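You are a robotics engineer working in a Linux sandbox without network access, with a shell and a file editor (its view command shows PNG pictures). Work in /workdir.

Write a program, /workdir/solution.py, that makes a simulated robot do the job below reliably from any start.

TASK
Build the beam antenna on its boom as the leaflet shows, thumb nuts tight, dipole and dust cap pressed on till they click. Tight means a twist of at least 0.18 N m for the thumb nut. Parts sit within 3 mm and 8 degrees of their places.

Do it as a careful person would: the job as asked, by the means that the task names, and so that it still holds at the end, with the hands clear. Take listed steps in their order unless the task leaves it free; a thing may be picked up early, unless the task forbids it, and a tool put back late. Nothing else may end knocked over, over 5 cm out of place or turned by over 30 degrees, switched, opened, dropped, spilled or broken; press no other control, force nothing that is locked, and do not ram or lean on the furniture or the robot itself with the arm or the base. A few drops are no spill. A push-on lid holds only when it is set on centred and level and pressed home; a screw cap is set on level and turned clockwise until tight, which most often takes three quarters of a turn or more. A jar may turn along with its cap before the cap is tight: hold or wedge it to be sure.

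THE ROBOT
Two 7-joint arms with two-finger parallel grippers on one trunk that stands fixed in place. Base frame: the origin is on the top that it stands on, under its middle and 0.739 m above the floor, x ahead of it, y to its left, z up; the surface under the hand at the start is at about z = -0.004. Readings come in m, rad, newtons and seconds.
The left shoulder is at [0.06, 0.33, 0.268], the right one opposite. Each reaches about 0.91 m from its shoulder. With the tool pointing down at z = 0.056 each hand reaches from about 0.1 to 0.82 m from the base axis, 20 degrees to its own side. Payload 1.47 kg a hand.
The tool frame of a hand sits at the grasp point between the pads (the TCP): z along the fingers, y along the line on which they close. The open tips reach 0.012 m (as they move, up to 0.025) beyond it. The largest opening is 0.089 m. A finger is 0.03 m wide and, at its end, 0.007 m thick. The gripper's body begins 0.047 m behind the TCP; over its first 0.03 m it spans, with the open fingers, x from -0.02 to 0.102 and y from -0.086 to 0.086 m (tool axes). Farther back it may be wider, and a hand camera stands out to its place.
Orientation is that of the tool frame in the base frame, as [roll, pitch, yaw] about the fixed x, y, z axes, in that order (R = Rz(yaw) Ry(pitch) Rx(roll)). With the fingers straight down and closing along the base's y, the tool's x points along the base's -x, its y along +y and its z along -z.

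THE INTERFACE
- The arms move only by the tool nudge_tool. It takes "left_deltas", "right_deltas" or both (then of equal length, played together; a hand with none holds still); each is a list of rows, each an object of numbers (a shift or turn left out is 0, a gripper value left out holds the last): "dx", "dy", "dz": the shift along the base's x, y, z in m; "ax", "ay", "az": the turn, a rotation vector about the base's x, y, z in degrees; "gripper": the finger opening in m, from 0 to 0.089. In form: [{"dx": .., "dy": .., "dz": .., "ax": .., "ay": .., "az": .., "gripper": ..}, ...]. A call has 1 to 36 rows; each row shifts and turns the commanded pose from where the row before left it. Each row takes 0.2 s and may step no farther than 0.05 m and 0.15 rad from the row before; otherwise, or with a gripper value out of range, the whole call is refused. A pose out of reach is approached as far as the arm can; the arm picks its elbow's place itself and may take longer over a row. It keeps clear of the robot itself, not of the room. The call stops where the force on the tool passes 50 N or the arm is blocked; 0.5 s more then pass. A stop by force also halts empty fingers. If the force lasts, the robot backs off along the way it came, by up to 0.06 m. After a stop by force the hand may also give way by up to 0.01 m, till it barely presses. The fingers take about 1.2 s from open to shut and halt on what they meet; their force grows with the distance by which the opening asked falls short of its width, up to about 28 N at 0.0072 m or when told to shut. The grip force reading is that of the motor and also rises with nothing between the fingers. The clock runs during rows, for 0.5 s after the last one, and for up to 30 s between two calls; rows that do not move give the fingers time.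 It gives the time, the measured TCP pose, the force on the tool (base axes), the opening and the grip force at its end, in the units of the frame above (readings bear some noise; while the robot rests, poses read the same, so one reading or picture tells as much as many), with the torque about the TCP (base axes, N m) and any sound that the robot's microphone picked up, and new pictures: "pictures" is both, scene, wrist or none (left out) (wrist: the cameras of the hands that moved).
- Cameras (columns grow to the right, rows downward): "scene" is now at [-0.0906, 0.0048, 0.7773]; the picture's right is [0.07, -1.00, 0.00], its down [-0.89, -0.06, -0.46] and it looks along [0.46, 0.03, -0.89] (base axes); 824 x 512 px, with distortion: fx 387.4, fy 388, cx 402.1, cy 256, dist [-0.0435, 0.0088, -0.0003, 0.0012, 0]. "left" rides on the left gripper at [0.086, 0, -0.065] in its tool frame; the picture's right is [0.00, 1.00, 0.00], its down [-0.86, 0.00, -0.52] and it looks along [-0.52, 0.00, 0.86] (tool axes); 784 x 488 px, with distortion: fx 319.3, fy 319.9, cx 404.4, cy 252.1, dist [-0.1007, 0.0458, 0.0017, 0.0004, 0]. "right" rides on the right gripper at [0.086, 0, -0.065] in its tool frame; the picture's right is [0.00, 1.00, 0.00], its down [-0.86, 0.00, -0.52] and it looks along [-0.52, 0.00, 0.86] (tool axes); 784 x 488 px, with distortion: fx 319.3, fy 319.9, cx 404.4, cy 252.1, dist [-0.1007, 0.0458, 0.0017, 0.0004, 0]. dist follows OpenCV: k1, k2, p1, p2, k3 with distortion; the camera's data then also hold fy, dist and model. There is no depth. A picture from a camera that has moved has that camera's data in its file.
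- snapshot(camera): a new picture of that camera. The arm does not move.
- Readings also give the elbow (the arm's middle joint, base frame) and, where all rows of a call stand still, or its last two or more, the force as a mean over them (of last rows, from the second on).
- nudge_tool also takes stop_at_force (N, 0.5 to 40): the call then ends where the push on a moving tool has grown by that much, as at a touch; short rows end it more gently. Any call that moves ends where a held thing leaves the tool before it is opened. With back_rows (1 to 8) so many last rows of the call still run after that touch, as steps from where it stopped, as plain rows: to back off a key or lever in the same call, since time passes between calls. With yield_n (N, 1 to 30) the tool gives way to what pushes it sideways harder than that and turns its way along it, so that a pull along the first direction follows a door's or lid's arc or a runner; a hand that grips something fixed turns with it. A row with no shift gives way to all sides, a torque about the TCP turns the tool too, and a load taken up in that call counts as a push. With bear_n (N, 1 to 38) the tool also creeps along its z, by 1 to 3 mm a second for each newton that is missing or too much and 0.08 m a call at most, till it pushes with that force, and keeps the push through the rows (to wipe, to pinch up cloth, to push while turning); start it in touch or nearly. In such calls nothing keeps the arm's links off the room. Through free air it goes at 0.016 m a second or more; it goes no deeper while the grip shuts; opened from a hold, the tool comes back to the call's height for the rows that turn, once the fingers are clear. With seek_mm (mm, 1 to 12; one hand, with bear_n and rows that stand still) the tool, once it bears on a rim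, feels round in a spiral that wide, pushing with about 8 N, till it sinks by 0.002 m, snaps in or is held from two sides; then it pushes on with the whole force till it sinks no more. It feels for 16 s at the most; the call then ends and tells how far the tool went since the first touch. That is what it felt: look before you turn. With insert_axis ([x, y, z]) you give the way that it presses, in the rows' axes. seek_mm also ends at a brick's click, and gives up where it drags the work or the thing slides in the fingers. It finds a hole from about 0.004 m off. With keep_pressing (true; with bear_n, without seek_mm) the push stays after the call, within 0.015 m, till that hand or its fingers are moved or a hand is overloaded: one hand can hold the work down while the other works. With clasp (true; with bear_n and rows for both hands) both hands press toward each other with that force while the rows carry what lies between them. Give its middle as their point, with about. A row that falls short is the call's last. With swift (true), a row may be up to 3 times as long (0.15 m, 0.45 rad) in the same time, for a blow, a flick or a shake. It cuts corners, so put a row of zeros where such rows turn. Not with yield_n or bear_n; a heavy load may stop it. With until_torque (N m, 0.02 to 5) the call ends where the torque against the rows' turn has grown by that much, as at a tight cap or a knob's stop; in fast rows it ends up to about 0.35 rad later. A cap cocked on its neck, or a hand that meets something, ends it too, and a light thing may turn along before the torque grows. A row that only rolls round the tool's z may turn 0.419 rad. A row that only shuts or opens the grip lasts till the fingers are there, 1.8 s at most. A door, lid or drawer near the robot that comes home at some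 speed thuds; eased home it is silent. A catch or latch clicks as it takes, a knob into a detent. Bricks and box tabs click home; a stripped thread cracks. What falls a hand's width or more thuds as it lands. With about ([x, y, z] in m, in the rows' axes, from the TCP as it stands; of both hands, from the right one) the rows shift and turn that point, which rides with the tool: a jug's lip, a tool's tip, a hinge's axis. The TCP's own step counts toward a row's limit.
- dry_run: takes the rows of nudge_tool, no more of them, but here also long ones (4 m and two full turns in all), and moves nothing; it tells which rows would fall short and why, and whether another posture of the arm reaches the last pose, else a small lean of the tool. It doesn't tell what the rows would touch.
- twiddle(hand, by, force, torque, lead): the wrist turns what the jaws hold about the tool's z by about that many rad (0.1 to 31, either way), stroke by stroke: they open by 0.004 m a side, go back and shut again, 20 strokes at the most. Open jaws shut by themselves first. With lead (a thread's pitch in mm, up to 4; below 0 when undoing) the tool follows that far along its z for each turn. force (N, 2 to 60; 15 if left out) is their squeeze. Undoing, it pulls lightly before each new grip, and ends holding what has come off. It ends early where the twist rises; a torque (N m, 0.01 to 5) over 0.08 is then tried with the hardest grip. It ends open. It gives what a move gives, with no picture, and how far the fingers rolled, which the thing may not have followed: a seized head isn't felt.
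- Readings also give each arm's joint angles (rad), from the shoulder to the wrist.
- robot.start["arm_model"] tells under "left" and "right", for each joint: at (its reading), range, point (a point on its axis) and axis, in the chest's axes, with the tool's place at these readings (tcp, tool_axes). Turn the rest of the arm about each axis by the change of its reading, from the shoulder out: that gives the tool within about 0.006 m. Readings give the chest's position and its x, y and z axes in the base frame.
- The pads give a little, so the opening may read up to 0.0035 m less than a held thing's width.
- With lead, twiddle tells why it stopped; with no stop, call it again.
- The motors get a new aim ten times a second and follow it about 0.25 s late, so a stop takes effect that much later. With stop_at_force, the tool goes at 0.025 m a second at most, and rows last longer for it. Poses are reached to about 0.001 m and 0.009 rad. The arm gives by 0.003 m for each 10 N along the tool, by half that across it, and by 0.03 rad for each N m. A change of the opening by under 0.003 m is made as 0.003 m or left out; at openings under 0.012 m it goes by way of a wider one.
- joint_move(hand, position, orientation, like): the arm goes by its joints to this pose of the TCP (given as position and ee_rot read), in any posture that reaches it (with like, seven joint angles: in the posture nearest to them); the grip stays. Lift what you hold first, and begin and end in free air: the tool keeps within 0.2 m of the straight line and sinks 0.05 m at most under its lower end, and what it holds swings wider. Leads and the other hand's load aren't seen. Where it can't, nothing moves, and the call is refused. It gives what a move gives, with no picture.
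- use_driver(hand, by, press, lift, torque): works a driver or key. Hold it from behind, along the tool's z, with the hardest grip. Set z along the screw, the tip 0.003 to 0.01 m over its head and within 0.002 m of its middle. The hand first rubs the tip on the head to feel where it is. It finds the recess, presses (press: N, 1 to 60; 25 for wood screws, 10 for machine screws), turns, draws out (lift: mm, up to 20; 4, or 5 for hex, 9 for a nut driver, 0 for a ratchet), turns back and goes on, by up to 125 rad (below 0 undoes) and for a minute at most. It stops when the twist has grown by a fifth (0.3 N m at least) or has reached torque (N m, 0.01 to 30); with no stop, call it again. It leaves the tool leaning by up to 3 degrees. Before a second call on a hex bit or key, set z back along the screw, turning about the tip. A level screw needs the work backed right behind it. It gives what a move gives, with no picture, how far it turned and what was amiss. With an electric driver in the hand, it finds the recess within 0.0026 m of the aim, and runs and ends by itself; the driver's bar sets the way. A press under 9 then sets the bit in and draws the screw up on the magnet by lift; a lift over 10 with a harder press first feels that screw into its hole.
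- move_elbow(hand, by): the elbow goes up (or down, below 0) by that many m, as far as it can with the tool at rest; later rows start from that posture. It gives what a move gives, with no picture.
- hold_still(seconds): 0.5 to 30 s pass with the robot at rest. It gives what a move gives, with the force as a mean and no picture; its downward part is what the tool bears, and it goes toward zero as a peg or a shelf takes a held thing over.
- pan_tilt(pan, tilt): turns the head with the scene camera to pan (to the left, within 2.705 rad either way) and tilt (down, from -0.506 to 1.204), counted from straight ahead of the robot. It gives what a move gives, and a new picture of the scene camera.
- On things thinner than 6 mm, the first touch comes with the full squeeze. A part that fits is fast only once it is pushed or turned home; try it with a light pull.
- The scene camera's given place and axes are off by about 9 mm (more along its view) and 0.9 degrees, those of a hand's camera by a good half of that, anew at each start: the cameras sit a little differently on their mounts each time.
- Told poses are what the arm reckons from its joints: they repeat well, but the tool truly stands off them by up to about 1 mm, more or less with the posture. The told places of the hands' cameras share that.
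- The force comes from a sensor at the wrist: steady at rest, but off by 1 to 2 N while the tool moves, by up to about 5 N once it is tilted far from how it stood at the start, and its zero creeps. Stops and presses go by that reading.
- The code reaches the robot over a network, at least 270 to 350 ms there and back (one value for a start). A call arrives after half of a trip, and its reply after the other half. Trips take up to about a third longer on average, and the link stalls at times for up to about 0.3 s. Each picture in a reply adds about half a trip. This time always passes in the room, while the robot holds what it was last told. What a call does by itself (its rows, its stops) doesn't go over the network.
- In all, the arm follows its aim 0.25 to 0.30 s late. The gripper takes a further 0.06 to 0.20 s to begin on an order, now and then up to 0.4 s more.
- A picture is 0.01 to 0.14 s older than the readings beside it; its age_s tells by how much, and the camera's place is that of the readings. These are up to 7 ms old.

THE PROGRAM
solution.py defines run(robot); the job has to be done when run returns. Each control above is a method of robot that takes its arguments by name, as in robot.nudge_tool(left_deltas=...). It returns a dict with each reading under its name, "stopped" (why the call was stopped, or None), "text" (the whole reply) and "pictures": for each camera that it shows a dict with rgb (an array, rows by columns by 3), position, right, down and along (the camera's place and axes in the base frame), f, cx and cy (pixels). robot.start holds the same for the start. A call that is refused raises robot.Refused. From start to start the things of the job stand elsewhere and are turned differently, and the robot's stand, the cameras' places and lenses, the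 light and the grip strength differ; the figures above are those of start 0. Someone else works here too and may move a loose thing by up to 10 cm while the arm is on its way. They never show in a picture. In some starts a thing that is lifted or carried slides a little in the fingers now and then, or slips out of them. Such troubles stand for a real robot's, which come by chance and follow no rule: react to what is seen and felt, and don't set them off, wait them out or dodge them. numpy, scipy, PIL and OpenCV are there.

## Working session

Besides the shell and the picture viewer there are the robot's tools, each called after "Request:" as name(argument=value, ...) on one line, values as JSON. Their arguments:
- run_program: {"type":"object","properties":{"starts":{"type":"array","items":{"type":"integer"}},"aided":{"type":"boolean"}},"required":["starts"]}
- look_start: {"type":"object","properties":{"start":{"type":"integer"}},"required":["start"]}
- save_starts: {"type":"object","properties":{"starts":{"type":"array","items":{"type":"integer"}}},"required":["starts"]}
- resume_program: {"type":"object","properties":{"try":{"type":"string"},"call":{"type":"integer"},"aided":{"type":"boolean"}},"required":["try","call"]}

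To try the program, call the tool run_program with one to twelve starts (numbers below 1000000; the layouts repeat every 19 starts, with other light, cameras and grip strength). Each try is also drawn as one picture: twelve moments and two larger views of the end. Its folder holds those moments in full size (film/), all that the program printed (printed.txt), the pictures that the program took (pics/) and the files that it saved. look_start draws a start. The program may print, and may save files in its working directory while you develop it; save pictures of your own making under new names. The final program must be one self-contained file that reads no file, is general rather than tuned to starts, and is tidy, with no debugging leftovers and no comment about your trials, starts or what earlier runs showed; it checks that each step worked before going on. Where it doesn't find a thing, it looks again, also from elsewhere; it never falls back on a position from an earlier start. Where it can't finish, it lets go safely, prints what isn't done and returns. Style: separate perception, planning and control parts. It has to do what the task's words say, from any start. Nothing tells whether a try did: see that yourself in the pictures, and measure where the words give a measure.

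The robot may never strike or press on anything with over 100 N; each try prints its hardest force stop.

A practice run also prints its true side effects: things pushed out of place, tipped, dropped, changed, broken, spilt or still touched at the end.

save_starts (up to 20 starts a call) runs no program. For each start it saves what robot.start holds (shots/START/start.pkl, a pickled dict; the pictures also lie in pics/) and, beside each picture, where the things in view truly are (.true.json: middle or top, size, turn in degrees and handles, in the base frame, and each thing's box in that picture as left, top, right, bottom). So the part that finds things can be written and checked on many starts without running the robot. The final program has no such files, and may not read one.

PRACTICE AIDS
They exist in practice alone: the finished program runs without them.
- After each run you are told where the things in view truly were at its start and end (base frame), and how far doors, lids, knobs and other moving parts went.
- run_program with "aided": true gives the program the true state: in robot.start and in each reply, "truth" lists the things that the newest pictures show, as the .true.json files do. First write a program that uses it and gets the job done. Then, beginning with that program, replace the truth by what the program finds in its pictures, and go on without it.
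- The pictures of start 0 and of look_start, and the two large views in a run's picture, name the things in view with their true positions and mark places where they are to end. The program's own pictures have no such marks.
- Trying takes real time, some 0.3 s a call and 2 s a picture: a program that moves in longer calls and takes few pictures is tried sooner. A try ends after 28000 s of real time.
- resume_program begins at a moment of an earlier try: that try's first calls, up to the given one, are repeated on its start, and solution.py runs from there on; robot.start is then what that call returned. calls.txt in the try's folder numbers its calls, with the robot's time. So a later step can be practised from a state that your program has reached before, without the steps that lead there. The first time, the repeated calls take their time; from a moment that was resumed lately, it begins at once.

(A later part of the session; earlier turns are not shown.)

```bash
cd /workdir && sed -n 330,630p src/h_job.py
```

```text
        self._take(taker, giver.kind, giver.part, [], *plan)
        giver.release(giver.width + 14 * MM)
        giver.shift(giver.pose[:3, :3] @ [0.02, 0, -0.06], 0.01)
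        giver.park()
        self.inspect(taker)
        return taker

    def put_down(self, hand):
        """Lays the held part on a free spot of the bench, as nearly upright as the grip allows."""
        kind = hand.kind
        options = laying_poses(kind, hand.held, self.bench, hand.arm.shoulder * [1, 0.4, 0] + 0.2 * X)
        planner = hand.planner(hand.width + 10 * MM)
        tools = [place @ inverse(hand.held) for place, _ in options]
        for _, i, posture in planner.ranked(tools, [cost for _, cost in options], 3 * MM)[:40] if options else ():
            start = planner.backed_off(posture, 0.05 * Z, 3 * MM)
            if start is not None:
                break
        else:
            raise Trouble(f"there is no place to lay the {kind.name} down")
        hand.travel([start])
        hand.move(shifted(tools[i], 6 * MM * Z), 3 * MM, stop_at_force=4)
        hand.move(shifted(tools[i], -8 * MM * Z), MM, stop_at_force=3)
        hand.release(hand.width + 10 * MM)
        hand.shift(-0.02 * tools[i][:3, 2] + 0.03 * Z, 0.01)
        self.bench.expect(kind, options[i][0])


class Fitter:
    """Sets held parts on the boom and makes them fast."""

    def __init__(self, scout, handler):
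        self.scout, self.handler, self.link = scout, handler, scout.link

    @staticmethod
    def _stances(hand, tools, opening, rise):
        """Ranked postures from which the tool can go straight down to one of the poses."""
        planner = hand.planner(opening)
        ranked = planner.ranked(tools, np.zeros(len(tools)), -0.5 * MM)[:6]
        starts = [planner.backed_off(posture, rise * Z, -MM) for _, _, posture in ranked]
        return [start for start in starts if start is not None]

    def stances(self, hand, seat):
        """Postures from which the part, as it is held, can be lowered onto its seat."""
        tools = [shifted(hand.boom @ place @ inverse(hand.held), seat.rest * Z) for place in seat.kind.alikes(seat.place)]
        return self._stances(hand, tools, hand.width + 4 * MM, seat.entry - seat.rest + 0.03)

    def _present(self, hand, seat, stances):
        """Brings the held part just short of its mate; gives the seat's height."""
        hand.travel(stances)
        place = min(seat.kind.alikes(seat.place), key=lambda p: length(step_between(hand.boom @ p, hand.part)[3:]))
        hand.approach(shifted(hand.boom @ place @ inverse(hand.held), (seat.entry + 16 * MM) * Z))
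        seen = self.scout.boom_in(hand, self.handler.inspect(hand, 0.15), seat)
        if seen is None:
            hand.shift(0.04 * Z)
            self.scout.find_boom_again(hand)
            raise Trouble("the boom has been moved")
        goal = stepped(hand.boom, step_between(hand.boom, seen) / 2) @ place
        hand.approach(shifted(goal @ inverse(hand.held), (seat.entry + 4 * MM) * Z))
        return goal[2, 3]

    @staticmethod
    def _dab(hand, free, floor):
        """Goes down until the part bears or is at the floor's height; gives the push and the way gone."""
        push, sunk = np.zeros(3), 0
        while push[2] < 3.5 and hand.part[2, 3] > floor:
            push, sunk = hand.feel(-2 * MM * Z) - free, sunk + 2 * MM
            if hand.has_lost_part() or sunk > 0.03:
                raise Trouble(f"the {hand.kind.name} does not go down")
        return push, sunk

    def _find_hole(self, hand, seat, height, free):
        """Dabs the part on its mate, here and there, until it sinks in; gives the push on it."""
        start, aim = hand.pose, np.zeros(2)
        search = HoleSearch(hand.part[:3, 3] - (start @ hand.camera)[:3, 3])
        outward = unit((start[:3, 3] - hand.arm.shoulder) * [1, 1, 0])
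        inside = floor = height + seat.entry - 4.5 * MM
        if seat.kind is NUTS:
            aside = np.round(5 * start[:3, 1]) * MM
            hand.shift(aside)
            _, sunk = self._dab(hand, free, floor)
            inside, floor = hand.part[2, 3] - 1.3 * MM, hand.part[2, 3] - 4 * MM
            hand.nudge(hand.rows(sunk * Z, step=3 * MM) + hand.rows(-aside) + [{}] * 2)
        for _ in range(20):
            push, sunk = self._dab(hand, free, floor)
            if hand.part[2, 3] <= inside:
                return push
            search.missed(aim, hand.pose[:2, 3] - start[:2, 3], push + 0.3 * push[2] * outward)
            before, aim = aim, search.next_aim()
            hand.nudge(hand.rows(sunk * Z, step=3 * MM) + [{}] + hand.rows(np.r_[aim - before, 0]) + [{}] * 2)
            if (hand.read("mean force") - free)[2] < -4:
                return self._dab(hand, free, floor)[0]
        raise Trouble(f"the {seat.name} does not find its mate")

    def set_on(self, hand, seat, stances):
        """Lowers the held part onto its mate until it bears, and lets go; a push fit is first pressed in the grip."""
        height = self._present(hand, seat, stances)
        free = hand.feel()
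        self.link.sounds = ""
        push = self._find_hole(hand, seat, height, free)
        if seat.kind is not NUTS:
            push = self._lower(hand, free, push, height + (-4 if seat.kind in PUSH_FITS else 4.2) * MM)
            if hand.part[2, 3] > height + seat.rest + 4 * MM:
                raise Trouble(f"the {seat.name} does not go down")
        if seat.kind in PUSH_FITS:
            push = self._press(hand, free, push, 36 if seat.kind.long else 26, hand.pose[2, 3] - 2 * MM)
        self._relax(hand, free, push)
        hand.release(hand.width + 12 * MM)

    @staticmethod
    def _lower(hand, free, push, floor):
        """Lets the part down along its mate until it bears or is at the floor's height; gives the push on it."""
        hand.ease(free, push)
        if hand.part[2, 3] > floor + 8 * MM:
            hand.shift((floor + 4 * MM - hand.part[2, 3]) * Z, 2 * MM, stop_at_force=6)
        push = hand.ease(free, hand.feel() - free)
        for _ in range(12):
            if push[2] > 3 or hand.part[2, 3] < floor:
                break
            push = hand.ease(free, hand.feel(-2 * MM * Z) - free, 3)
        return push

    def clicked(self):
        """Whether the part has been heard to go home more often than to come off."""
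        heard = self.link.sounds.count
        return heard("snap") + heard("click") > heard("pop")

    def _press(self, hand, free, push, most, floor):
        """Presses harder and harder until there is a click, the push is at its most or the tool at the floor."""
        for _ in range(25):
            if self.clicked() or push[2] > most or hand.pose[2, 3] < floor:
                break
            push = hand.feel(-2 * MM * Z) - free
            push = hand.ease(free, push, 3.5 + 0.1 * push[2])
        return push

    @staticmethod
    def _relax(hand, free, push):
        for _ in range(14):
            if push[2] < 4:
                break
            push = hand.ease(free, hand.feel((2 if push[2] > 8 else 1) * MM * Z) - free, 4)

    def _go_over(self, hand, seat, tips, opening, rise):
        """Sets the empty hand upright over a seat, with the finger tips this far above the part's place."""
        reach = tip_reach(min(opening, 0.03)) + tips
        now = hand.pose
        upright = pose(apply(hand.boom @ seat.place, reach * Z), align(now[:3, 2], -Z) @ now[:3, :3])
        shift, twist = hand.offset(upright)
        if length(shift[:2]) > 5 * MM or length(twist) > 5 * DEG or abs(hand.opening - opening) > 5 * MM:
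            hand.shift(-0.04 * now[:3, 2], 0.01)
            hand.grip(opening)
            tools = [pose(upright[:3, 3], downward(azimuth * DEG)) for azimuth in range(0, 360, 30)]
            hand.travel(self._stances(hand, tools, opening, rise))
            upright = pose(upright[:3, 3], levelled(hand.pose)[:3, :3])
        if length(hand.offset(upright)[0]) > 3 * MM:
            hand.approach(upright)
        hand.settle(upright)

    def press_home(self, hand, seat):
        """Presses on the part's top with the shut fingers until it clicks."""
        top = seat.kind.shape.corners[:, 2].max()
        self._go_over(hand, seat, top + seat.rest + 5 * MM, 0, 0.02)
        free = hand.feel()
        push = self._press(hand, free, np.zeros(3), 42, hand.pose[2, 3] - seat.rest - 9 * MM)
        self._relax(hand, free, push)
        hand.shift(0.01 * Z)
        hand.grip(0.05)

    def screw_down(self, hand, seat):
        """Turns a nut down its stud until the twist is well over what counts as tight."""
        torque = 0.26
        for _ in range(7):
            height = self.scout.on_seat(hand, seat)
            if height is None:
                raise Trouble(f"the {seat.name} does not show on its stud")
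            self._go_over(hand, seat, max(height, 0) + NUTS.tips + MM, 38 * MM, 0.03)
            stopped = self.link.call("twiddle", hand=hand.side, by=31, force=15, torque=torque, lead=1.0)["stopped"]
            if stopped and "torque asked" in stopped:
                return
            if stopped:
                torque = max(torque - 0.02, 0.21)
        raise Trouble(f"the {seat.name} does not get tight")

    def fasten(self, hand, seat):
        if seat.kind is NUTS:
            self.screw_down(hand, seat)
        elif seat.kind in PUSH_FITS and not self.clicked():
            self.press_home(hand, seat)
        hand.shift(-0.045 * hand.pose[:3, 2], 0.01)
        if seat.kind in PUSH_FITS and not self.clicked():
            raise Trouble(f"the {seat.name} did not click")


class Job:
    """Goes through the leaflet's steps, and tries each again where something has gone wrong."""

    def __init__(self, robot):
        self.link = Link(robot)
        self.hands = left, right = Hand(self.link, "left"), Hand(self.link, "right")
        left.other, right.other = right, left
        self.scout = Scout(self.link, self.hands)
        self.handler = self.fitter = None

    def set_up(self):
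        self.scout.set_up()
        self.handler = Handler(self.scout)
        self.fitter = Fitter(self.scout, self.handler)

    def _holder(self):
        return next((hand for hand in self.hands if hand.kind), None)

    def _hold_ready(self, seat):
        """Gets the part into a hand that can set it on its seat; gives that hand and its postures for it."""
        for _ in range(6):
            hand = self._holder() or self.handler.fetch(seat.kind)
            while hand.holds_by_end() or hand.holds_from_below():
                hand = self.handler.pass_on(hand)
            stances = hand.holds_well() and self.fitter.stances(hand, seat)
            if stances:
                return hand, stances
            self.handler.put_down(hand)
        raise Trouble(f"the {seat.kind.name} cannot be turned upright")

    def _sits(self, hand, seat, slack):
        """Whether the part stands at most so far over its seat. One that sits askew is picked up again."""
        height = self.scout.on_seat(hand, seat)
        if height is not None and height < slack:
            return True
        found = self.scout.near_seat(hand, seat)
        if found is None:
            return False
        off = step_between(hand.boom @ seat.place, found[0])
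        if off[2] < slack and length(off[3:5 if seat.kind.spins == 0 else 6]) < 7 * DEG:
            return True
        if seat.kind is not NUTS:
            self.handler.pick(hand, seat.kind, *found)
        return False

    def build(self, seat):
        setter, mishaps, troubles = None, 0, []
        for attempt in range(16):
            for hand in self.hands:
                hand.setbacks = attempt
            try:
                if mishaps >= 2 and self._holder():
                    mishaps = 0
                    self.handler.put_down(self._holder())
                if setter is None or self._holder() or not self._sits(setter, seat, seat.entry + 2 * MM):
                    setter, stances = self._hold_ready(seat)
                    self.fitter.set_on(setter, seat, stances)
                self.fitter.fasten(setter, seat)
                if self._sits(setter, seat, 2.5 * MM):
                    self.scout.bench.built.append(seat)
                    return
            except Trouble as trouble:
                self._recover()
                troubles.append(str(trouble))
                if troubles.count(troubles[-1]) > 4:
                    raise
                print(f"{trouble}; trying again")
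                mishaps = mishaps + 1 if self._holder() else 0
        raise Trouble(f"the {seat.name} could not be fitted")

    def _recover(self):
        """Notes where a lost part may have fallen, and lifts the hands off whatever they are near."""
        self.link.call("hold_still", seconds=1)
        for hand in self.hands:
            if hand.has_lost_part():
                self.scout.bench.expect(hand.kind, pose([*hand.part[:2, 3], self.scout.bench.level + 0.01]))
                hand.release(hand.width + 8 * MM)
            if min(hand.planner().hand_gaps(hand.pose[None])) < 0.015:
                hand.shift(0.04 * Z, 4 * MM, stop_at_force=8)

    def finish(self):
        """Lays down what is still held, and takes the hands away from the work."""
        for hand in self.hands:
            with contextlib.suppress(Trouble):
                if hand.kind:
                    self.handler.put_down(hand)
            with contextlib.suppress(Trouble):
                hand.park()


def run(robot):
    job = Job(robot)
    left_to_do = list(SEATS)
    try:
        job.set_up()
        for seat in SEATS:
            job.build(seat)
            left_to_do.remove(seat)
    except Trouble as trouble:
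        print(f"Stopped: {trouble}.")
    if job.scout.bench:
        job.finish()
    print("Not done: " + ", ".join(seat.name for seat in left_to_do) if left_to_do else "The antenna is built.")
```

```bash
cd /workdir && cat src/c_view.py src/d_find.py src/d_scene.py
```

```text
# ======================================================================
# Perception
# ======================================================================

class View:
    """A picture and its camera. mount is how the camera truly sits, from where it is told to be."""

    def __init__(self, picture, mount=np.eye(4)):
        self.rgb = cv2.GaussianBlur(np.asarray(picture["rgb"], np.float32), (0, 0), 0.7)
        axes = np.stack([picture["right"], picture["down"], picture["along"]], 1)
        self.told = pose(picture["position"], turn(turn_vector(axes)))
        self.pose = self.told @ mount
        self.focal = np.array([picture["f"], picture.get("fy", picture["f"])])
        self.centre = np.array([picture["cx"], picture["cy"]])
        self.dist = np.asarray(picture.get("dist", np.zeros(5)), float)
        self.blocked = np.zeros(self.rgb.shape[:2], np.uint8)

    @property
    def eye(self):
        return self.pose[:3, 3]

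    def _distort(self, xy):
        k1, k2, p1, p2, k3 = self.dist
        x, y = xy[..., 0], xy[..., 1]
        r2 = np.minimum(x * x + y * y, 3.0)
        gain = 1 + r2 * (k1 + r2 * (k2 + r2 * k3))
        return np.stack([x * gain + 2 * p1 * x * y + p2 * (r2 + 2 * x * x),
                         y * gain + 2 * p2 * x * y + p1 * (r2 + 2 * y * y)], -1)

    def project(self, points):
        seen = (np.asarray(points) - self.eye) @ self.pose[:3, :3]
        xy = np.clip(seen[..., :2] / np.maximum(seen[..., 2:], 0.005), -8, 8)
        return self._distort(xy) * self.focal + self.centre

    def ray(self, pixels):
        goal = (np.asarray(pixels, float) - self.centre) / self.focal
        xy = goal.copy()
        for _ in range(12):
            xy += 0.8 * (goal - self._distort(xy))
        return unit(np.concatenate([xy, np.ones_like(xy[..., :1])], -1)) @ self.pose[:3, :3].T

    def on_level(self, pixels, height):
        """Where the pixels' rays reach that height."""
        ray = self.ray(pixels)
        return self.eye + ray * (height - self.eye[2]) / np.minimum(ray[..., 2:], -1e-3)

    def shows(self, pixels, margin=3):
        """Which pixels lie in the picture and are not covered."""
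        size = np.array(self.blocked.shape[::-1])
        inside = ((pixels >= margin) & (pixels < size - 1 - margin)).all(-1)
        at = np.clip(np.round(pixels), 0, size - 1).astype(int)
        return inside & (self.blocked[at[..., 1], at[..., 0]] == 0)

    def sample(self, pixels, image=None):
        pixels = np.asarray(pixels, np.float32)
        return cv2.remap(self.rgb if image is None else image, pixels[..., 0], pixels[..., 1],
                         cv2.INTER_LINEAR, borderMode=cv2.BORDER_REPLICATE)

    def silhouette(self, pieces, place, grow=0):
        """Mask of the pixels that convex pieces cover."""
        mask = np.zeros_like(self.blocked)
        for piece in pieces:
            points = apply(place, piece)
            points = points[unit(points - self.eye) @ self.pose[:3, 2] > 0.15]
            if len(points) < 3:
                continue
            rim = cv2.convexHull(np.round(16 * self.project(points)).astype(np.int32))
            cv2.fillConvexPoly(mask, rim, 1, shift=4)
            if grow:
                cv2.polylines(mask, [rim], True, 1, 2 * grow, shift=4)
        return mask

    def cover(self, middles, radii):
        """Marks what lies behind these balls as covered."""
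        rings = [rod(m, m + MM * unit(m - self.eye), 1.15 * r, 10) for m, r in zip(middles, radii) if r > 0.01]
        self.blocked |= self.silhouette(rings, np.eye(4))


class Edges:
    """A shape's outline in one view, and how far from it the picture has matching edges."""

    def __init__(self, view, shape, place, reach):
        index, out = shape.outline(place, view.eye)
        points = apply(place, shape.points[index])
        pixels = view.project(points)
        keep = view.shows(pixels)
        index, out, self.points, self.pixels = index[keep], out[keep], points[keep], pixels[keep]
        slopes = np.stack([view.project(self.points + 1e-4 * d) - self.pixels for d in (X, Y, Z)], 2) / 1e-4
        along = np.einsum("nij,nj->ni", slopes, shape.along[index] @ place[:3, :3].T)
        away = np.einsum("nij,nj->ni", slopes, out @ place[:3, :3].T)
        self.normal = unit(along[:, ::-1] * [1, -1])
        self.normal *= np.sign((self.normal * away).sum(1))[:, None]
        self.slope = np.einsum("ni,nij->nj", self.normal, slopes)
        self.miss, self.strength = np.zeros((2, len(index)))
        if len(index):
            self._search(view, shape.tint[index], reach)

    def _search(self, view, tint, reach):
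        offsets = np.arange(-2 * reach - 2, 2 * reach + 3) / 2
        colours = view.sample(self.pixels[:, None] + offsets[:, None] * self.normal[:, None])
        profile = np.einsum("nsc,nc->ns", colours, tint)
        fall, offsets = profile[:, :-2] - profile[:, 2:], offsets[1:-1]
        peaks = (fall[:, 1:-1] >= fall[:, :-2]) & (fall[:, 1:-1] > fall[:, 2:])
        merit = peaks * np.sqrt(np.maximum(fall[:, 1:-1], 0)) / (1 + (offsets[1:-1] / reach) ** 2)
        best, rows = merit.argmax(1) + 1, np.arange(len(fall))
        before, top, after = fall[rows, best - 1], fall[rows, best], fall[rows, best + 1]
        self.miss = offsets[best] + np.clip(0.25 * (after - before) / np.maximum(2 * top - before - after, 1e-6), -0.25, 0.25)
        self.strength = np.clip((merit.max(1) ** 2 - 2.0) / 6.0, 0, 1)

    def weights(self, reach):
        return self.strength / (1 + (self.miss / (0.35 * reach)) ** 2) / (0.5 * reach) ** 2

    def by_step(self, frame):
        """How the outline moves for a small step of all its points in the axes of frame."""
        axes = frame[:3, :3]
        return np.c_[self.slope @ axes, np.cross(self.points - frame[:3, 3], self.slope) @ axes]


def leeway(shifts, turns, axes=np.eye(3)):
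    """Stiffness of a guess that may be off by so many mm along, and degrees about, the axes."""
    spread = np.r_[np.broadcast_to(shifts, 3) * MM, np.broadcast_to(turns, 3) * DEG]
    both = np.kron(np.eye(2), axes)
    return both / spread ** 2 @ both.T


def fit_pose(views, shape, guess, stiffness, reaches=(8, 8, 5, 5, 3, 3, 2, 2)):
    """Moves a shape from the guess onto its edges in the views, searching so many pixels in each round."""
    place = guess
    for reach in reaches:
        normal, push = stiffness.copy(), -stiffness @ step_between(guess, place)
        for view in views:
            edges = Edges(view, shape, place, reach)
            slope = edges.by_step(place)
            weighted = slope.T * edges.weights(reach)
            normal += weighted @ slope
            push += weighted @ edges.miss
        place = stepped(place, np.linalg.solve(normal, push))
    return place


def edge_votes(views, shape, place):
    found = [Edges(view, shape, place, 3) for view in views]
    return np.concatenate([e.strength * np.exp(-(e.miss / 1.5) ** 2) for e in found])


def support(views, shape, place):
    """The share of a shape's outline that the views bear out."""
    votes = edge_votes(views, shape, place)
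    return votes.sum() / (len(votes) + 3)


def scan(view, shape, middle, spans, step, turn_span, turn_step):
    """Tries a grid of level shifts and turns around a pose; gives the best pose and its merit up to 1."""
    shifts = np.array(list(itertools.product(*[np.arange(-s, s + step / 2, step) for s in spans], [0])))
    best, best_merit = middle, -np.inf
    for angle in np.arange(-turn_span, turn_span + turn_step / 2, turn_step):
        place = pose(middle[:3, 3], turn(angle * Z) @ middle[:3, :3])
        index, out = shape.outline(place, view.eye)
        some = slice(None, None, max(1, len(index) // 60))
        points, out = apply(place, shape.points[index[some]]), 0.8 * step * out[some] @ place[:3, :3].T
        inner, outer = view.project(points - out + shifts[:, None]), view.project(points + out + shifts[:, None])
        contrast = ((view.sample(inner) - view.sample(outer)) * shape.tint[index[some]]).sum(2)
        merits = (np.tanh(contrast / 20) * view.shows(inner)).mean(1)
        if merits.max() > best_merit:
            best, best_merit = shifted(place, shifts[merits.argmax()]), merits.max()
    return best, best_merit


def calibrate(views, tools, opening, boom):
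    """Finds a hand camera's true mount, and the boom, from views of the boom and of the hand's own fingers."""
    fingers = Shape(finger_pieces(opening))
    mount = np.eye(4)
    boom = level = levelled(boom)
    stiffness = np.zeros((12, 12))
    stiffness[:6, :6], stiffness[6:, 6:] = leeway((4, 4, 10), 0.5), leeway(30, (0.02, 0.02, 5))
    rounds = [(reach, False) for reach in (30, 20, 12, 8, 4)] + [(reach, True) for reach in (14, 14, 10, 7, 5, 3, 3, 2, 2)]
    for reach, with_boom in rounds:
        normal = stiffness.copy()
        push = -stiffness @ np.r_[step_between(np.eye(4), mount), step_between(level, boom)]
        for view, tool in zip(views, tools):
            view.pose = view.told @ mount
            view.blocked[:] = 0
            edges = Edges(view, fingers, tool, min(reach, 3) if with_boom else reach)
            terms = [(edges, np.c_[-edges.by_step(view.pose), np.zeros((len(edges.miss), 6))], 0.3)]
            if with_boom:
                view.blocked = view.silhouette(fingers.pieces, tool, 6)
                edges = Edges(view, BOOM, boom, reach)
                terms.append((edges, np.c_[-edges.by_step(view.pose), edges.by_step(boom)], 1.0))
            for edges, slope, share in terms:
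                weighted = slope.T * edges.weights(reach) * share
                normal += weighted @ slope
                push += weighted @ edges.miss
        step = np.linalg.solve(normal, push)
        mount, boom = stepped(mount, step[:6]), stepped(boom, step[6:])
    for view in views:
        view.pose = view.told @ mount
    return mount, boom


def brush(size):
    return cv2.getStructuringElement(cv2.MORPH_ELLIPSE, (size, size))


def ring(radius):
    return cv2.circle(np.zeros((2 * radius + 1,) * 2, np.uint8), (radius, radius), radius, 1)


class TopView:
    """A view redrawn from straight above, with only what lies in the open."""

    CELL = 1.5 * MM

    def __init__(self, view, bench):
        self.view, self.level = view, bench.level
        self.frame = bench.frame @ pose([bench.X_RANGE[0], bench.Y_RANGE[0], 12 * MM])
        x, y = np.meshgrid(*[np.arange(0, high - low, self.CELL) for low, high in (bench.X_RANGE, bench.Y_RANGE)])
        points = apply(self.frame, np.stack([x, y, 0 * x], -1))
        pixels = view.project(points)
        steep = unit(view.eye - points)[..., 2] > 0.42
        furniture, dark, foot = [view.sample(pixels, mask) > 0 for mask in bench.masks(view)]
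        self.open = view.shows(pixels) & steep & ~furniture
        self.bare, self.foot = self.open & ~dark, self.open & foot
        colours = view.sample(pixels)
        self.relative = colours / self._usual(colours[self.bare])
        grey = self.relative.mean(-1)
        ground = cv2.medianBlur(np.where(self.bare, np.clip(100 * grey, 60, 255), 100).astype(np.uint8), 55) / 100
        self.shade = grey / np.where(self.foot, self._usual(grey[self.foot]), ground)
        self.coloured = self.relative.max(-1) > 1.45 * self.relative.min(-1) + 0.08

    @staticmethod
    def _usual(values):
        return np.maximum(np.median(values, 0), 0.01) if len(values) else 1.0

    def mask(self, colour):
        """Which cells have a part's colour, taken against the bench's own."""
        r, g, b = np.moveaxis(self.relative, -1, 0)
        if colour == "black":
            return (self.shade < 0.72) & ~self.coloured & (self.bare | self.foot)
        if colour == "white":
            return (self.shade > 1.25) & ~self.coloured & (g > 1.05)
        if colour == "brass":
            around = cv2.erode(self.shade, ring(5))
            glinting = (around > 1.15) & (around > self.shade + 0.3) & (cv2.erode(g, ring(5)) > 1.1)
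            return (((g > 1.3 * b) & (r > 0.95 * g) & (r < 1.5 * g) & (r > 0.8) & (b > 0.22 * r))
                    | (cv2.dilate(glinting.astype(np.uint8), brush(15)) > 0))
        if colour == "orange":
            return (r > 1.6 * g) & (g > 1.2 * b) & (r > 0.6)
        if colour == "red":
            return (r > 2.6 * g) & (g < 1.5 * b + 0.08) & (r > 0.5)
        if colour == "gold":
            return (g > 2.2 * b) & (r > g) & (r < 1.8 * g) & (r > 0.8)
        if colour == "green":
            return (g > 1.6 * r) & (g > 1.3 * b) & (g > 0.4)
        return (b > 1.8 * r) & (b > 1.3 * g) & (b > 0.5)

    def sees(self, point):
        """Whether a part at this place would show."""
        cell = apply(inverse(self.frame), self.view.on_level(self.view.project(point), self.frame[2, 3]))
        cells = cell[:2] / self.CELL + np.array([[(0, 0), (9, 0), (-9, 0), (0, 9), (0, -9)]])
        return self.view.sample(cells, self.bare.astype(np.uint8)).all()

    def spots(self, kind):
        """Patches that may be such a part: a level pose with y along the patch, and how well it suits, up to 1."""
        mask = (self.mask(kind.colour) & self.open).astype(np.uint8)
        slim = kind in ELEMENTS or kind is NUTS
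        if kind is DIPOLES:
            plug = cv2.dilate((self.mask("brass") & self.open).astype(np.uint8), brush(9))
            mask |= plug & cv2.morphologyEx(mask, cv2.MORPH_CLOSE, brush(21))
        else:
            mask = cv2.morphologyEx(mask, cv2.MORPH_CLOSE, brush(13 if kind is CAPS else 7))
        solid = cv2.morphologyEx(mask, cv2.MORPH_OPEN, brush(3 if slim else 9))
        size = np.sort(np.ptp(kind.shape.pieces[0], axis=0))
        usual = 1.25 * size[1] * size[2] / self.CELL ** 2
        count, _, stats, middles = cv2.connectedComponentsWithStats(solid)
        found = []
        for share, middle in zip(stats[1:, cv2.CC_STAT_AREA] / usual, middles[1:]):
            if not 0.2 < share < 3:
                continue
            angle, suits = self._longest_line(mask, middle) if kind.long else (0, self._plain_around(middle))
            suits = suits ** 3 * min(1.0, 1.5 * share, 1.7 / share) ** 2
            if middle[0] > mask.shape[1] - 0.07 / self.CELL:
                suits *= 0.2
            if suits > 0.03:
                place = self.frame @ pose([*middle * self.CELL, 0], turn((angle - np.pi / 2) * Z))
                place[:3, 3] = self.view.on_level(self.view.project(place[:3, 3]), self.level + (24 if kind.long else 10) * MM)
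                found.append((place, suits))
        return found

    def _plain_around(self, middle):
        cells = middle + rod(np.zeros(3), Z, 0.025 / self.CELL)[None, :24, :2]
        return 1 - 0.6 * min(1.0, 2 * self.view.sample(cells, (self.coloured & self.open).astype(np.float32)).mean())

    def _longest_line(self, mask, middle):
        angles = np.arange(0, np.pi, 2 * DEG)
        steps = np.arange(-0.07, 0.07, self.CELL) / self.CELL
        lines = middle + steps[:, None] * np.c_[np.cos(angles), np.sin(angles)][:, None]
        filled = self.view.sample(lines, cv2.dilate(mask, brush(13)).astype(np.float32)).mean(1)
        smooth = sum((9 - abs(k)) * np.roll(filled, k) for k in range(-8, 9))
        return angles[smooth.argmax()], filled.max()


def meeting_point(views, points, near):
    """Where the lines of sight to the points come closest to each other."""
    normal, push = 0.003 * np.eye(3), 0.003 * near
    for view, point in zip(views, points):
        sight = unit(point - view.eye)
        across = np.eye(3) - np.outer(sight, sight)
        normal, push = normal + across, push + across @ point
    return np.linalg.solve(normal, push)


def identify(views, kind, spot, bench):
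    """The pose of the part near a spot, whichever way it lies, and how well the views bear it out."""
    def evidence(place):
        adrift = abs(bench.height_over(apply(place, kind.shape.corners)).min())
        edges = (edge_votes(views, kind.shape, place) - np.interp(adrift / MM, (1.5, 3.5), (0.4, 0.5))).sum()
        return edges + sum(plug_votes(view, place) for view in views if kind is DIPOLES)

    place = max((fit_resting(views, kind, spot, rest) for rest in kind.rests), key=evidence)
    if kind in ELEMENTS and place[2, 2] < 0:
        place = place @ pose(axes=turn(np.pi * Y))
    return place, support(views, kind.shape, place)


def plug_votes(view, place):
    """How clearly brass shows where a dipole in this pose has its plug; below zero where it should but does not."""
    points = np.mgrid[-5:6:2.5, -9:10:3, -18:-11:3].reshape(3, -1).T * MM
    in_sight = DIPOLE.crossings(apply(inverse(place), view.eye), points).argmin(1) == DIPOLE.materials.index("brass")
    pixels = view.project(apply(place, points))
    white = view.sample(view.project(apply(place, [[15 * MM * Y, -15 * MM * Y]])))[0].max(0)
    _, green, blue = ((view.sample(pixels[None])[0] + 5) / (white + 5)).T
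    votes = np.clip((green / blue - 1.08) / 0.12, 0, 1) * (green > 0.45) - 0.15
    return np.clip(votes[in_sight & view.shows(pixels)].sum(), -10, 20)


def fit_resting(views, kind, spot, rest):
    """The best pose of a part near a spot, if it lies in about this way."""
    upright = abs(rest[2, 2]) > 0.999
    if kind.long or (upright and not kind.spins):
        angles = [0]
    else:
        angles = range(0, 180 if upright else 360, 30 if kind.spins else 45)
    slides = range(-36, 37, 9) if kind in ELEMENTS else (0,)
    tried = []
    for angle, slide, rise in itertools.product(angles, slides, (0, 4, -4) if len(angles) * len(slides) < 7 else (0,)):
        guess = spot @ pose(np.array([0, slide, rise]) * MM, turn(angle * DEG * Z) @ rest)
        tried.append(fit_pose(views, kind.shape, guess, leeway(6, (1, 1, 15), guess[:3, :3].T), (12, 9, 6, 4)))
    tried.sort(key=lambda place: -support(views, kind.shape, place))
    place, _ = best_fit(views, kind.shape, tried[:3], leeway(4, 8), (7, 5, 4, 3, 3, 2, 2))
    jogs = [shifted(place, 2.5 * MM * d) for d in (0 * Z, Z, -Z, X, -X, Y, -Y)]
    place, _ = best_fit(views, kind.shape, jogs, leeway(3, 5), (4, 3, 3, 2, 2))
    return refine(views, kind.shape, place)


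def refine(views, shape, place):
    """A last fit of a lying part, which is taken to lie flat unless the views clearly say otherwise."""
    free, merit = best_fit(views, shape, [place], leeway(2, 4), (4, 3, 2, 2))
    flat = levelled(free)
    tilt = length(step_between(free, flat)[3:])
    flat, flat_merit = best_fit(views, shape, [flat], leeway(2, (0.02, 0.02, 4), flat[:3, :3].T), (3, 2, 2))
    return flat if flat_merit > merit - (0.15 if tilt < 10 * DEG else 0) else free


def best_fit(views, shape, guesses, stiffness, reaches):
    """Of the fits from several guesses the one that the views bear out best, and how well."""
    places = [fit_pose(views, shape, guess, stiffness, reaches) for guess in guesses]
    merits = [support(views, shape, place) for place in places]
    return places[np.argmax(merits)], max(merits)


def find_in_hand(view, shape, tool, held):
    """A part's pose between the jaws, and how well the view bears it out; a slide has to show clearly."""
    axes = held[:3, :3].T
    place, merit = best_fit([view], shape, [tool @ held], leeway(0.1, 0.1, axes), (3, 2, 2))
    sight = unit(place[:3, 3] - view.eye)
    guesses = [tool @ shifted(held, np.array([x, 0, z]) * MM) for x in (-8, -4, 0, 4, 8) for z in (-3, 0, 3)]
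    for swing, gain in ((0.2, 0.05), (5, 0.2)):
        slid, slid_merit = best_fit([view], shape, guesses, leeway((3, 0.1, 3), (0.1, swing, 0.1), axes), (6, 5, 4, 3, 2, 2))
        moved = slid[:3, 3] - apply(tool, held[:3, 3])
        change = length([length(np.cross(moved, sight)) / MM, moved @ sight / (3.5 * MM),
                         angle_between(slid[:3, 2], place[:3, 2]) / (4 * DEG)])
        if slid_merit > max(merit + gain, 0.28) and change > 1:
            place, merit = slid, slid_merit
        if merit > 0.5:
            break
    return inverse(tool) @ place, merit


def find_boom(view):
    """The boom ahead of the robot, from the head camera; None if it does not show."""
    ahead = pose([0.35, 0, -4 * MM], turn(-np.pi / 2 * Z))
    boom, merit = scan(view, BOOM, ahead, (0.15, 0.3), 8 * MM, 27 * DEG, 3 * DEG)
    return fit_pose([view], BOOM, boom, leeway((10, 10, 1), (0.1, 0.1, 3)), (5, 3, 2, 2)) if merit > 0.45 else None


def level_on_boom(view, boom):
    """Corrects the head camera's pose so that it sees the boom where it is known to be."""
    seen, _ = scan(view, BOOM, boom, (0.048, 0.048), 4 * MM, 3 * DEG, 1.5 * DEG)
    seen = fit_pose([view], BOOM, seen, leeway(10, (0.3, 0.3, 2)), (4, 3, 2, 2))
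    view.pose = boom @ inverse(seen) @ view.pose


def find_flat(view, shape, around, spans):
    """A large thing that stands level on the bench near a pose."""
    place, _ = scan(view, shape, around, spans, 6 * MM, 15 * DEG, 2.5 * DEG)
    return fit_pose([view], shape, place, leeway((6, 6, 0.1), (0.01, 0.01, 3)), (4, 3, 2))


def follow_boom(views, boom, span):
    """The boom after it may have been shifted by up to the span."""
    guesses = [boom]
    for view in views if span else ():
        rough, _ = scan(view, BOOM, boom, (span, span), 6 * MM, 20 * DEG, 2 * DEG)
        guesses.append(scan(view, BOOM, rough, (8 * MM, 8 * MM), 2 * MM, 2 * DEG, DEG)[0])
    return best_fit(views, BOOM, guesses, leeway((3, 3, 0.05), (0.01, 0.01, 1)), (10, 7, 4, 3, 2, 2))


def find_rack(views, around):
    """The wooden rack for the long parts, near a pose, and how well the views bear it out."""
    guesses = [scan(view, RACK, around, (0.18, 0.1), 5 * MM, 33 * DEG, 3 * DEG)[0] for view in views]
    return best_fit(views, RACK, guesses, leeway((6, 6, 0.1), (0.01, 0.01, 3)), (8, 6, 4, 3, 2))
```

```bash
cd /workdir/dev && cat build.sh hooks.py replay.py ed.py t_put.py t_cap.py; cat odd.sh tr.sh
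```

```text
#!/bin/bash
# build.sh [final | experiment-file]
cd /workdir
if [ "$1" = final ]; then cat src/*.py > solution.py; else
{ echo "import os; os.environ['OMP_NUM_THREADS']=os.environ['OPENBLAS_NUM_THREADS']='1'"; cat src/*.py; sed -e '/^exec(HOOKS)/{r dev/hooks.py' -e 'd}' dev/debug.py; [ -n "$1" ] && cat dev/$1.py; } > solution.py; fi
python -m py_compile solution.py && rm -rf __pycache__ && wc -l solution.py
KINDS=[SADDLES,NUTS,CAPS,DIPOLES]+ELEMENTS
def wrapm(owner,name):
    def deco(g):
        f=getattr(owner,name) if owner else globals()[name]
        h=lambda *a,**k: g(f,*a,**k)
        if owner: setattr(owner,name,staticmethod(h) if isinstance(owner.__dict__[name],staticmethod) else h)
        else: globals()[name]=h
    return deco
_print=print
def print(*a,**k): say('PRINT',*a) if D.out and str(a[0]).strip() else _print(*a,**k)
@wrapm(Job,'__init__')
def _(f,self,robot): f(self,robot); D.job=self
@wrapm(None,'calibrate')
def _(f,views,*a): r=f(views,*a); say('calibrate',_fmt(r),'%.2f'%support(views,BOOM,r[1])); return r
for o,n in ((Handler,'put_down'),(Handler,'pass_on'),(Fitter,'press_home'),(Scout,'find_boom_again'),(Scout,'near_seat')): trace(o,n,True)
@wrapm(None,'identify')
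def _(f,views,kind,spot,bench):
    p,m=f(views,kind,spot,bench); record('identify',kind,[getattr(v,'n',0) for v in views],spot,p); say('identify',kind.name,show(p),'%.2f'%m,true_near(kind,p)); return p,m
@wrapm(Hand,'view')
def _(f,self,*a): v=f(self,*a); v.n=D.n; return v
@wrapm(Scout,'examine')
def _(f,self,hand,kind,spot):
    r=f(self,hand,kind,spot)
    if not r: say('EMPTY',kind.name,show(spot))
    return r
@wrapm(Scout,'on_seat')
def _(f,self,hand,seat):
    r=f(self,hand,seat); say('on_seat',None if r is None else round(r/MM,1),true_near(seat.kind,shifted(hand.boom@seat.place,(r or 0)*Z))); return r
@wrapm(Handler,'_take')
def _(f,self,hand,kind,place,views,grip,opening,start):
    say('take',hand.side,_fmt(grip),'slant %.0f'%(angle_between((place@grip.tool)[:3,2],-Z)/DEG),'spare %.0f'%((opening-grip.width)/MM)); return f(self,hand,kind,place,views,grip,opening,start)
def record(*a):
    if D.log: _P(open('rec.pkl','ab')).dump((D.n,)+a)
@wrapm(Handler,'inspect')
def _(f,hand,*a):
    b=hand.held; v=f(hand,*a); record('inspect',hand.kind,b,hand.held)
    d=np.r_[(hand.held[:3,3]-b[:3,3])/MM,turn_vector(hand.held[:3,:3]@b[:3,:3].T)/DEG][[0,2,4]]
    say('inspect'+' SLID'*bool(abs(d).max()>1),d.round(1),'sup %.2f'%support([v],hand.kind.shape,hand.part),'open %.1f'%(hand.opening/MM),true_near(hand.kind,hand.part)); return v
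@wrapm(Scout,'boom_in')
def _(f,self,hand,view,seat):
    r=f(self,hand,view,seat); D.seen=r
    if r is None: say('BOOM not seen')
    return r
@wrapm(Fitter,'_find_hole')
def _(f,self,hand,seat,*a):
    r=f(self,hand,seat,*a); S=hand.boom@seat.place
    say('hole: part',(apply(inverse(S),hand.part[:3,3])/MM).round(1),'seen',(apply(inverse(S),(D.seen@seat.place)[:3,3])/MM).round(1),'cam',(S[:3,:3].T@hand.pose[:3,0]).round(1),'F',r.round(1)); return r
@wrapm(HoleSearch,'missed')
def _(f,self,aim,at,push): say('   miss',aim/MM,(at/MM).round(1),push.round(1)); f(self,aim,at,push)
class _P(pickle.Pickler):
    def persistent_id(s,o):
        if isinstance(o,Kind): return ('K',KINDS.index(o))
        if isinstance(o,Seat): return ('S',SEATS.index(o))
        if isinstance(o,Sighting): return ('G',(KINDS.index(o.kind),o.place.tolist(),float(o.votes)))
        if isinstance(o,(Hand,Link,Bench,Arm,View,Scout,Handler,Fitter)): return ('X',0)
class _U(pickle.Unpickler):
    def persistent_load(s,p): return KINDS[p[1]] if p[0]=='K' else SEATS[p[1]] if p[0]=='S' else Sighting(KINDS[p[1][0]],np.array(p[1][1]),p[1][2]) if p[0]=='G' else Ellipsis
def _objs(j): return [j.scout,j.scout.bench,*j.hands]
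def dump(job):
    if D.log: _P(open('state%d.pkl'%D.n,'wb')).dump([dict(o.__dict__) for o in _objs(job)])
@wrapm(Job,'build')
def _(f,self,seat): say('## build',seat.name); dump(self); return f(self,seat)
def revive(robot,run,call):
    d='/workdir/runs/'+run; S=_U(open(f'{d}/state{call}.pkl','rb')).load(); D.n=call
    class F: start=dict(pickle.load(open('/workdir/shots/0/start.pkl','rb'))); Refused=robot.Refused
    j=Job(F); j.link.robot=robot; j.link.readings.update(robot.start)
    j.scout.bench=Bench(S[1]['boom'],S[1]['shoulders'])
    for o,st in zip(_objs(j),S): o.__dict__.update({k:v for k,v in st.items() if v is not Ellipsis and k!='hands'})
    for h in j.hands: h.bench=j.scout.bench; h.arm=Arm(robot.start['arm_model'][h.side],np.array(j.link.readings['chest position']))
    j.handler=Handler(j.scout); j.fitter=Fitter(j.scout,j.handler)
    if type(robot).__name__!='Replay': j.link.call('hold_still',seconds=0.5)
    return j
# from replay import *; R=play('012_start3', stop=call_no, exp=None)  -> runs current src against logged replies
from lib import *
import lib
exec(open('/workdir/dev/debug.py').read().replace('exec(HOOKS)',open('/workdir/dev/hooks.py').read()),lib.__dict__)
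from lib import *
def rundir(n): return sorted(glob.glob(f'/workdir/runs/{n}'+('' if '_start' in n else '*')))[0]
def load(n):
    f=open(rundir(n)+'/log.pkl','rb'); L=[]
    while True:
        try: L.append(pickle.load(f))
        except EOFError: return L
def withrgb(n,L,i):
    ids=sorted({int(os.path.basename(f).split('_')[0]) for f in glob.glob(rundir(n)+'/pics/*.png')}); k=sum(1 for l in L[:i] if not isinstance(l[2],str) and l[2]['pictures'])
    r=dict(L[i][2]); r['pictures']={c:dict(p,rgb=cv2.imread(f'{rundir(n)}/pics/{ids[k]:03d}_{c}.png')[...,::-1]) for c,p in r['pictures'].items()}; return r
class Halt(BaseException): pass
class Replay:
    class Refused(Exception): pass
    def __init__(s,n,stop): s.n=n; s.L=load(n); s.i=0; s.stop=stop; s.start=withrgb(n,s.L,0)
    def __getattr__(s,name):
        def f(**a):
            s.i+=1
            if s.i>=len(s.L) or s.i>s.stop: raise Halt('end')
            if s.L[s.i][0]!=name: raise Halt(f'diverged at {s.i}: {name} vs {s.L[s.i][0]}')
            if isinstance(s.L[s.i][2],str): raise s.Refused(s.L[s.i][2])
            return withrgb(s.n,s.L,s.i)
        return f
def play(n,stop=10**9,exp=None,quiet=0):
    if exp: exec(open(f'/workdir/dev/{exp}.py').read(),lib.__dict__)
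    R=Replay(n,stop); D.n=0; frames={}
    say0=lib.say; lib.say=lambda *a: say0(*a) if D.n>=quiet else None
    try: lib.run(R)
    except Halt as e:
        print('HALT',e); tb=e.__traceback__
        while tb: frames[tb.tb_frame.f_code.co_name]=dict(tb.tb_frame.f_locals); tb=tb.tb_next
    lib.say=say0
    return D.job,frames
def state(n,call=None):
    fs=sorted(glob.glob(rundir(n)+'/state*.pkl'),key=lambda f:int(f.split('state')[-1][:-4]))
    if call is not None: fs=[f for f in fs if int(f.split('state')[-1][:-4])<=call] or fs[:1]
    return lib._U(open(fs[-1],'rb')).load()
class Shot:
    """hand view at snapshot call i, with tool pose, opening and truth"""
    def __init__(s,n,i,L=None):
        L=L or load(n); S=state(n,i); r=withrgb(n,L,i); s.side=side=list(r['pictures'])[0]
        H=S[2 if side=='left' else 3]; s.boom=H['boom']; s.view=View(r['pictures'][side],H['mount']); s.truth=r.get('truth',[])
        j=i
        while isinstance(L[j][2],str) or side+'_position' not in L[j][2]: j-=1
        q=L[j][2]; s.tool=pose(q[side+'_position'],Rotation.from_euler('xyz',q[side+'_ee_rot']).as_matrix()); s.opening=q[side+'_opening']
        s.view.blocked=s.view.silhouette([c*MM for c,_ in finger_pieces(s.opening)],s.tool,4)
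    def true(s,name):
        x=min([x for x in s.truth if x['name'].endswith(name)],key=lambda x:length(x['centre']-s.tool[:3,3])); return pose(x['centre'],turn(x['yaw']*DEG*Z)),x['tilt']
def recs(n):
    f=open(rundir(n)+'/rec.pkl','rb'); R=[]
    while True:
        try: R.append(lib._U(f).load())
        except EOFError: return R
def tpose(x): return pose(x['centre'],turn(x['yaw']*DEG*Z)@turn((np.pi if x['tilt']>170 else 0)*X))
def at(n,call):
    L=load(n); st=max(int(f.split('state')[-1][:-4]) for f in glob.glob(rundir(n)+'/state*.pkl') if int(f.split('state')[-1][:-4])<=call)
    R=Replay(n,10**9); R.i=call
    for l in L[1:call+1]:
        if not isinstance(l[2],str): R.start.update({k:v for k,v in l[2].items() if k!='pictures'})
    return revive(R,os.path.basename(rundir(n)),st)
def why(P,q):
    m,r,l=P.arm.balls(q[None],P.on_tool); O=P.bench.obstacles()
    g=np.array([box_distance([o],m[0])-r-8*MM*(l<7)+9*(l<3) for o in O]); i,k=np.unravel_index(g.argmin(),g.shape); return 'obst %d %s ball %d link %d gap %.1f'%(i,O[i][0][:3,3].round(2),k,l[k],g.min()/MM)
def pic(n,i,sc=0.6):
    L=load(n)
    while L[i][0]!='snapshot': i-=1
    im=np.ascontiguousarray(list(withrgb(n,L,i)['pictures'].values())[0]['rgb']); im=cv2.resize(im,None,fx=sc,fy=sc,interpolation=cv2.INTER_AREA)
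    return cv2.putText(im,f'{n[4:]}:{i}',(3,14),0,.45,(255,255,0))
def _f(f): return '/workdir/'+(f if '/' in f else 'src/'+f+'.py')
def sub(f,a,b):
    f=_f(f); s=open(f).read(); assert s.count(a)==1,(f,a,s.count(a)); open(f,'w').write(s.replace(a,b))
def between(f,a,b,new):
    "replaces from the start of a up to (not including) b"
    f=_f(f); s=open(f).read(); assert s.count(a)==1,(f,a,s.count(a)); i=s.index(a); j=s.index(b,i); open(f,'w').write(s[:i]+new+s[j:])
from replay import *
def holding(n,call):
    j=at(n,call); r=[r for r in recs(n) if r[1]=='inspect' and r[0]<=call][-1]; L=load(n); h=[h for h in j.hands if h.side==L[r[0]][1]['camera']][0]
    h.kind,h.held=r[2],r[4]; h.width=min((w for _,w in h.kind.jaws),key=lambda w:abs(w-h.opening)); j.scout.bench.forget(h.kind,h.part); return j,h
if __name__=='__main__':
  for n,c in (('022_start48',427),('022_start52',297)):
    j,h=holding(n,c); b=j.scout.bench; print(show(h.held),h.holds_well())
    O=laying_poses(h.kind,h.held,b,h.arm.shoulder*[1,.4,0]+.2*X); P=h.planner(h.width+10*MM); tools=np.array([p@inverse(h.held) for p,_ in O])
    sp=b.free_spots(h.kind.shape.radius,h.arm.shoulder*[1,.4,0]+.2*X); print(sp[:,:2].ravel(),b.free_room(sp))
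    body,f=P.hand_gaps(tools); print(len(O),np.sort(f)[::-1][::20]/MM)
    R=P.ranked(tools,[c for _,c in O],3*MM); print(len(R),[(round(c,1),P.backed_off(q,.05*Z,3*MM) is not None) for c,i,q in R[:10]])
from replay import *
def explain(j,hand,kind,place,n=12,maxlean=20):
    j.scout.bench.forget(kind,place)
    options=[g for g in grips(kind,-place[2,:3]) if angle_between(g.tool[:3,2],-Z)<maxlean*DEG]; P=hand.planner(options[0].width+0.010)
    tools=np.array([place@g.tool for g in options]); body,fing=P.hand_gaps(tools)
    rows=[]
    for sw in (0,.5,-.5,1,-1):
        q,good=hand.arm.reach(tools,np.full(len(tools),sw)); tb,tr=P.gaps(q)
        for i in np.flatnonzero(good): rows.append((min(tr[i]-0.003,tb[i]),i,sw,tb[i],tr[i],q[i]))
    rows.sort(key=lambda r:-r[0])
    for m,i,sw,tb,tr,q in rows[:n]:
        g=options[i]; t=tools[i]
        print('lean %.0f cost %.1f'%(angle_between(g.tool[:3,2],-Z)/DEG,g.cost),'x',t[:3,0].round(2),'sw',sw,'body %.1f fing %.1f tb %.1f tr %.1f'%(body[i]/MM,fing[i]/MM,tb/MM,tr/MM),q.round(1),why(P,q))
    r=Handler._plan(hand,kind,place); print('plan',r and (lib._fmt(r[0]),r[1],r[2]))
if __name__=='__main__':
    j=at('021_start26',385); explain(j,j.hands[1],CAPS,pose(np.array([110.4,-261.9,4.1])*MM),4)
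    j=at('021_start29',196); explain(j,j.hands[0],ELEMENTS[0],pose(np.array([164.2,170.2,13.4])*MM,turn(-63.4*DEG*Z)),6)
    print(show(j.scout.bench.rack) if j.scout.bench.rack is not None else None, [(s.kind.name,show(s.place),round(s.votes,1)) for s in j.scout.bench.loose if s.votes>1.2 and length(s.place[:2,3]-[.164,.17])<.12])
    save([[pic('021_start29',196,1)]])
#!/bin/bash
# notable lines only, repeats within one build folded
W=${W:-150} /workdir/dev/tr.sh $1 $2 $3 | awk '/^==/{print; m=0; delete n; b=""; next} /## build/{delete n; b=$0; next} / miss /{m++; next} /hole:/{if(m>2)print "   misses",m; m=0} /TUMBLED|FAILED|failed|PRINT|SLID|EMPTY|REFUSED|BOOM|## [^b]|END|Error/ || (/ > / && !/twiddle|heard: snap$|force.: 3. /) || (/identify/ && /tilt ([2-9][0-9]|1[0-9][0-9])$/) {k=$0; gsub(/[-0-9. ]/,"",k); if (n[k]++<'${N:-2}') {if(b)print b; b=""; print}}' 
#!/bin/bash
case $1 in *_start*) g=$1;; *) g="$1*";; esac
for f in /workdir/runs/$g/trace.txt; do echo "== ${f:14:-10}"; grep -v -e '^  File' -e '^     *[a-z~^]' -e '^$' -e Traceback $f | sed -e 's/ mm from the red end//' -e 's/; trying again//' -e 's/: the force on the tool changed.*/ TOUCH/' -e 's/; the commanded pose.*//' -e "s/nudge_tool//" -e 's/  */ /g' | awk -v a=${2:-0} -v b=${3:-99999} '$1+0>=a && $1+0<=b || $1 !~ /^[0-9]+$/' | cut -c1-${W:-230}; done
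```

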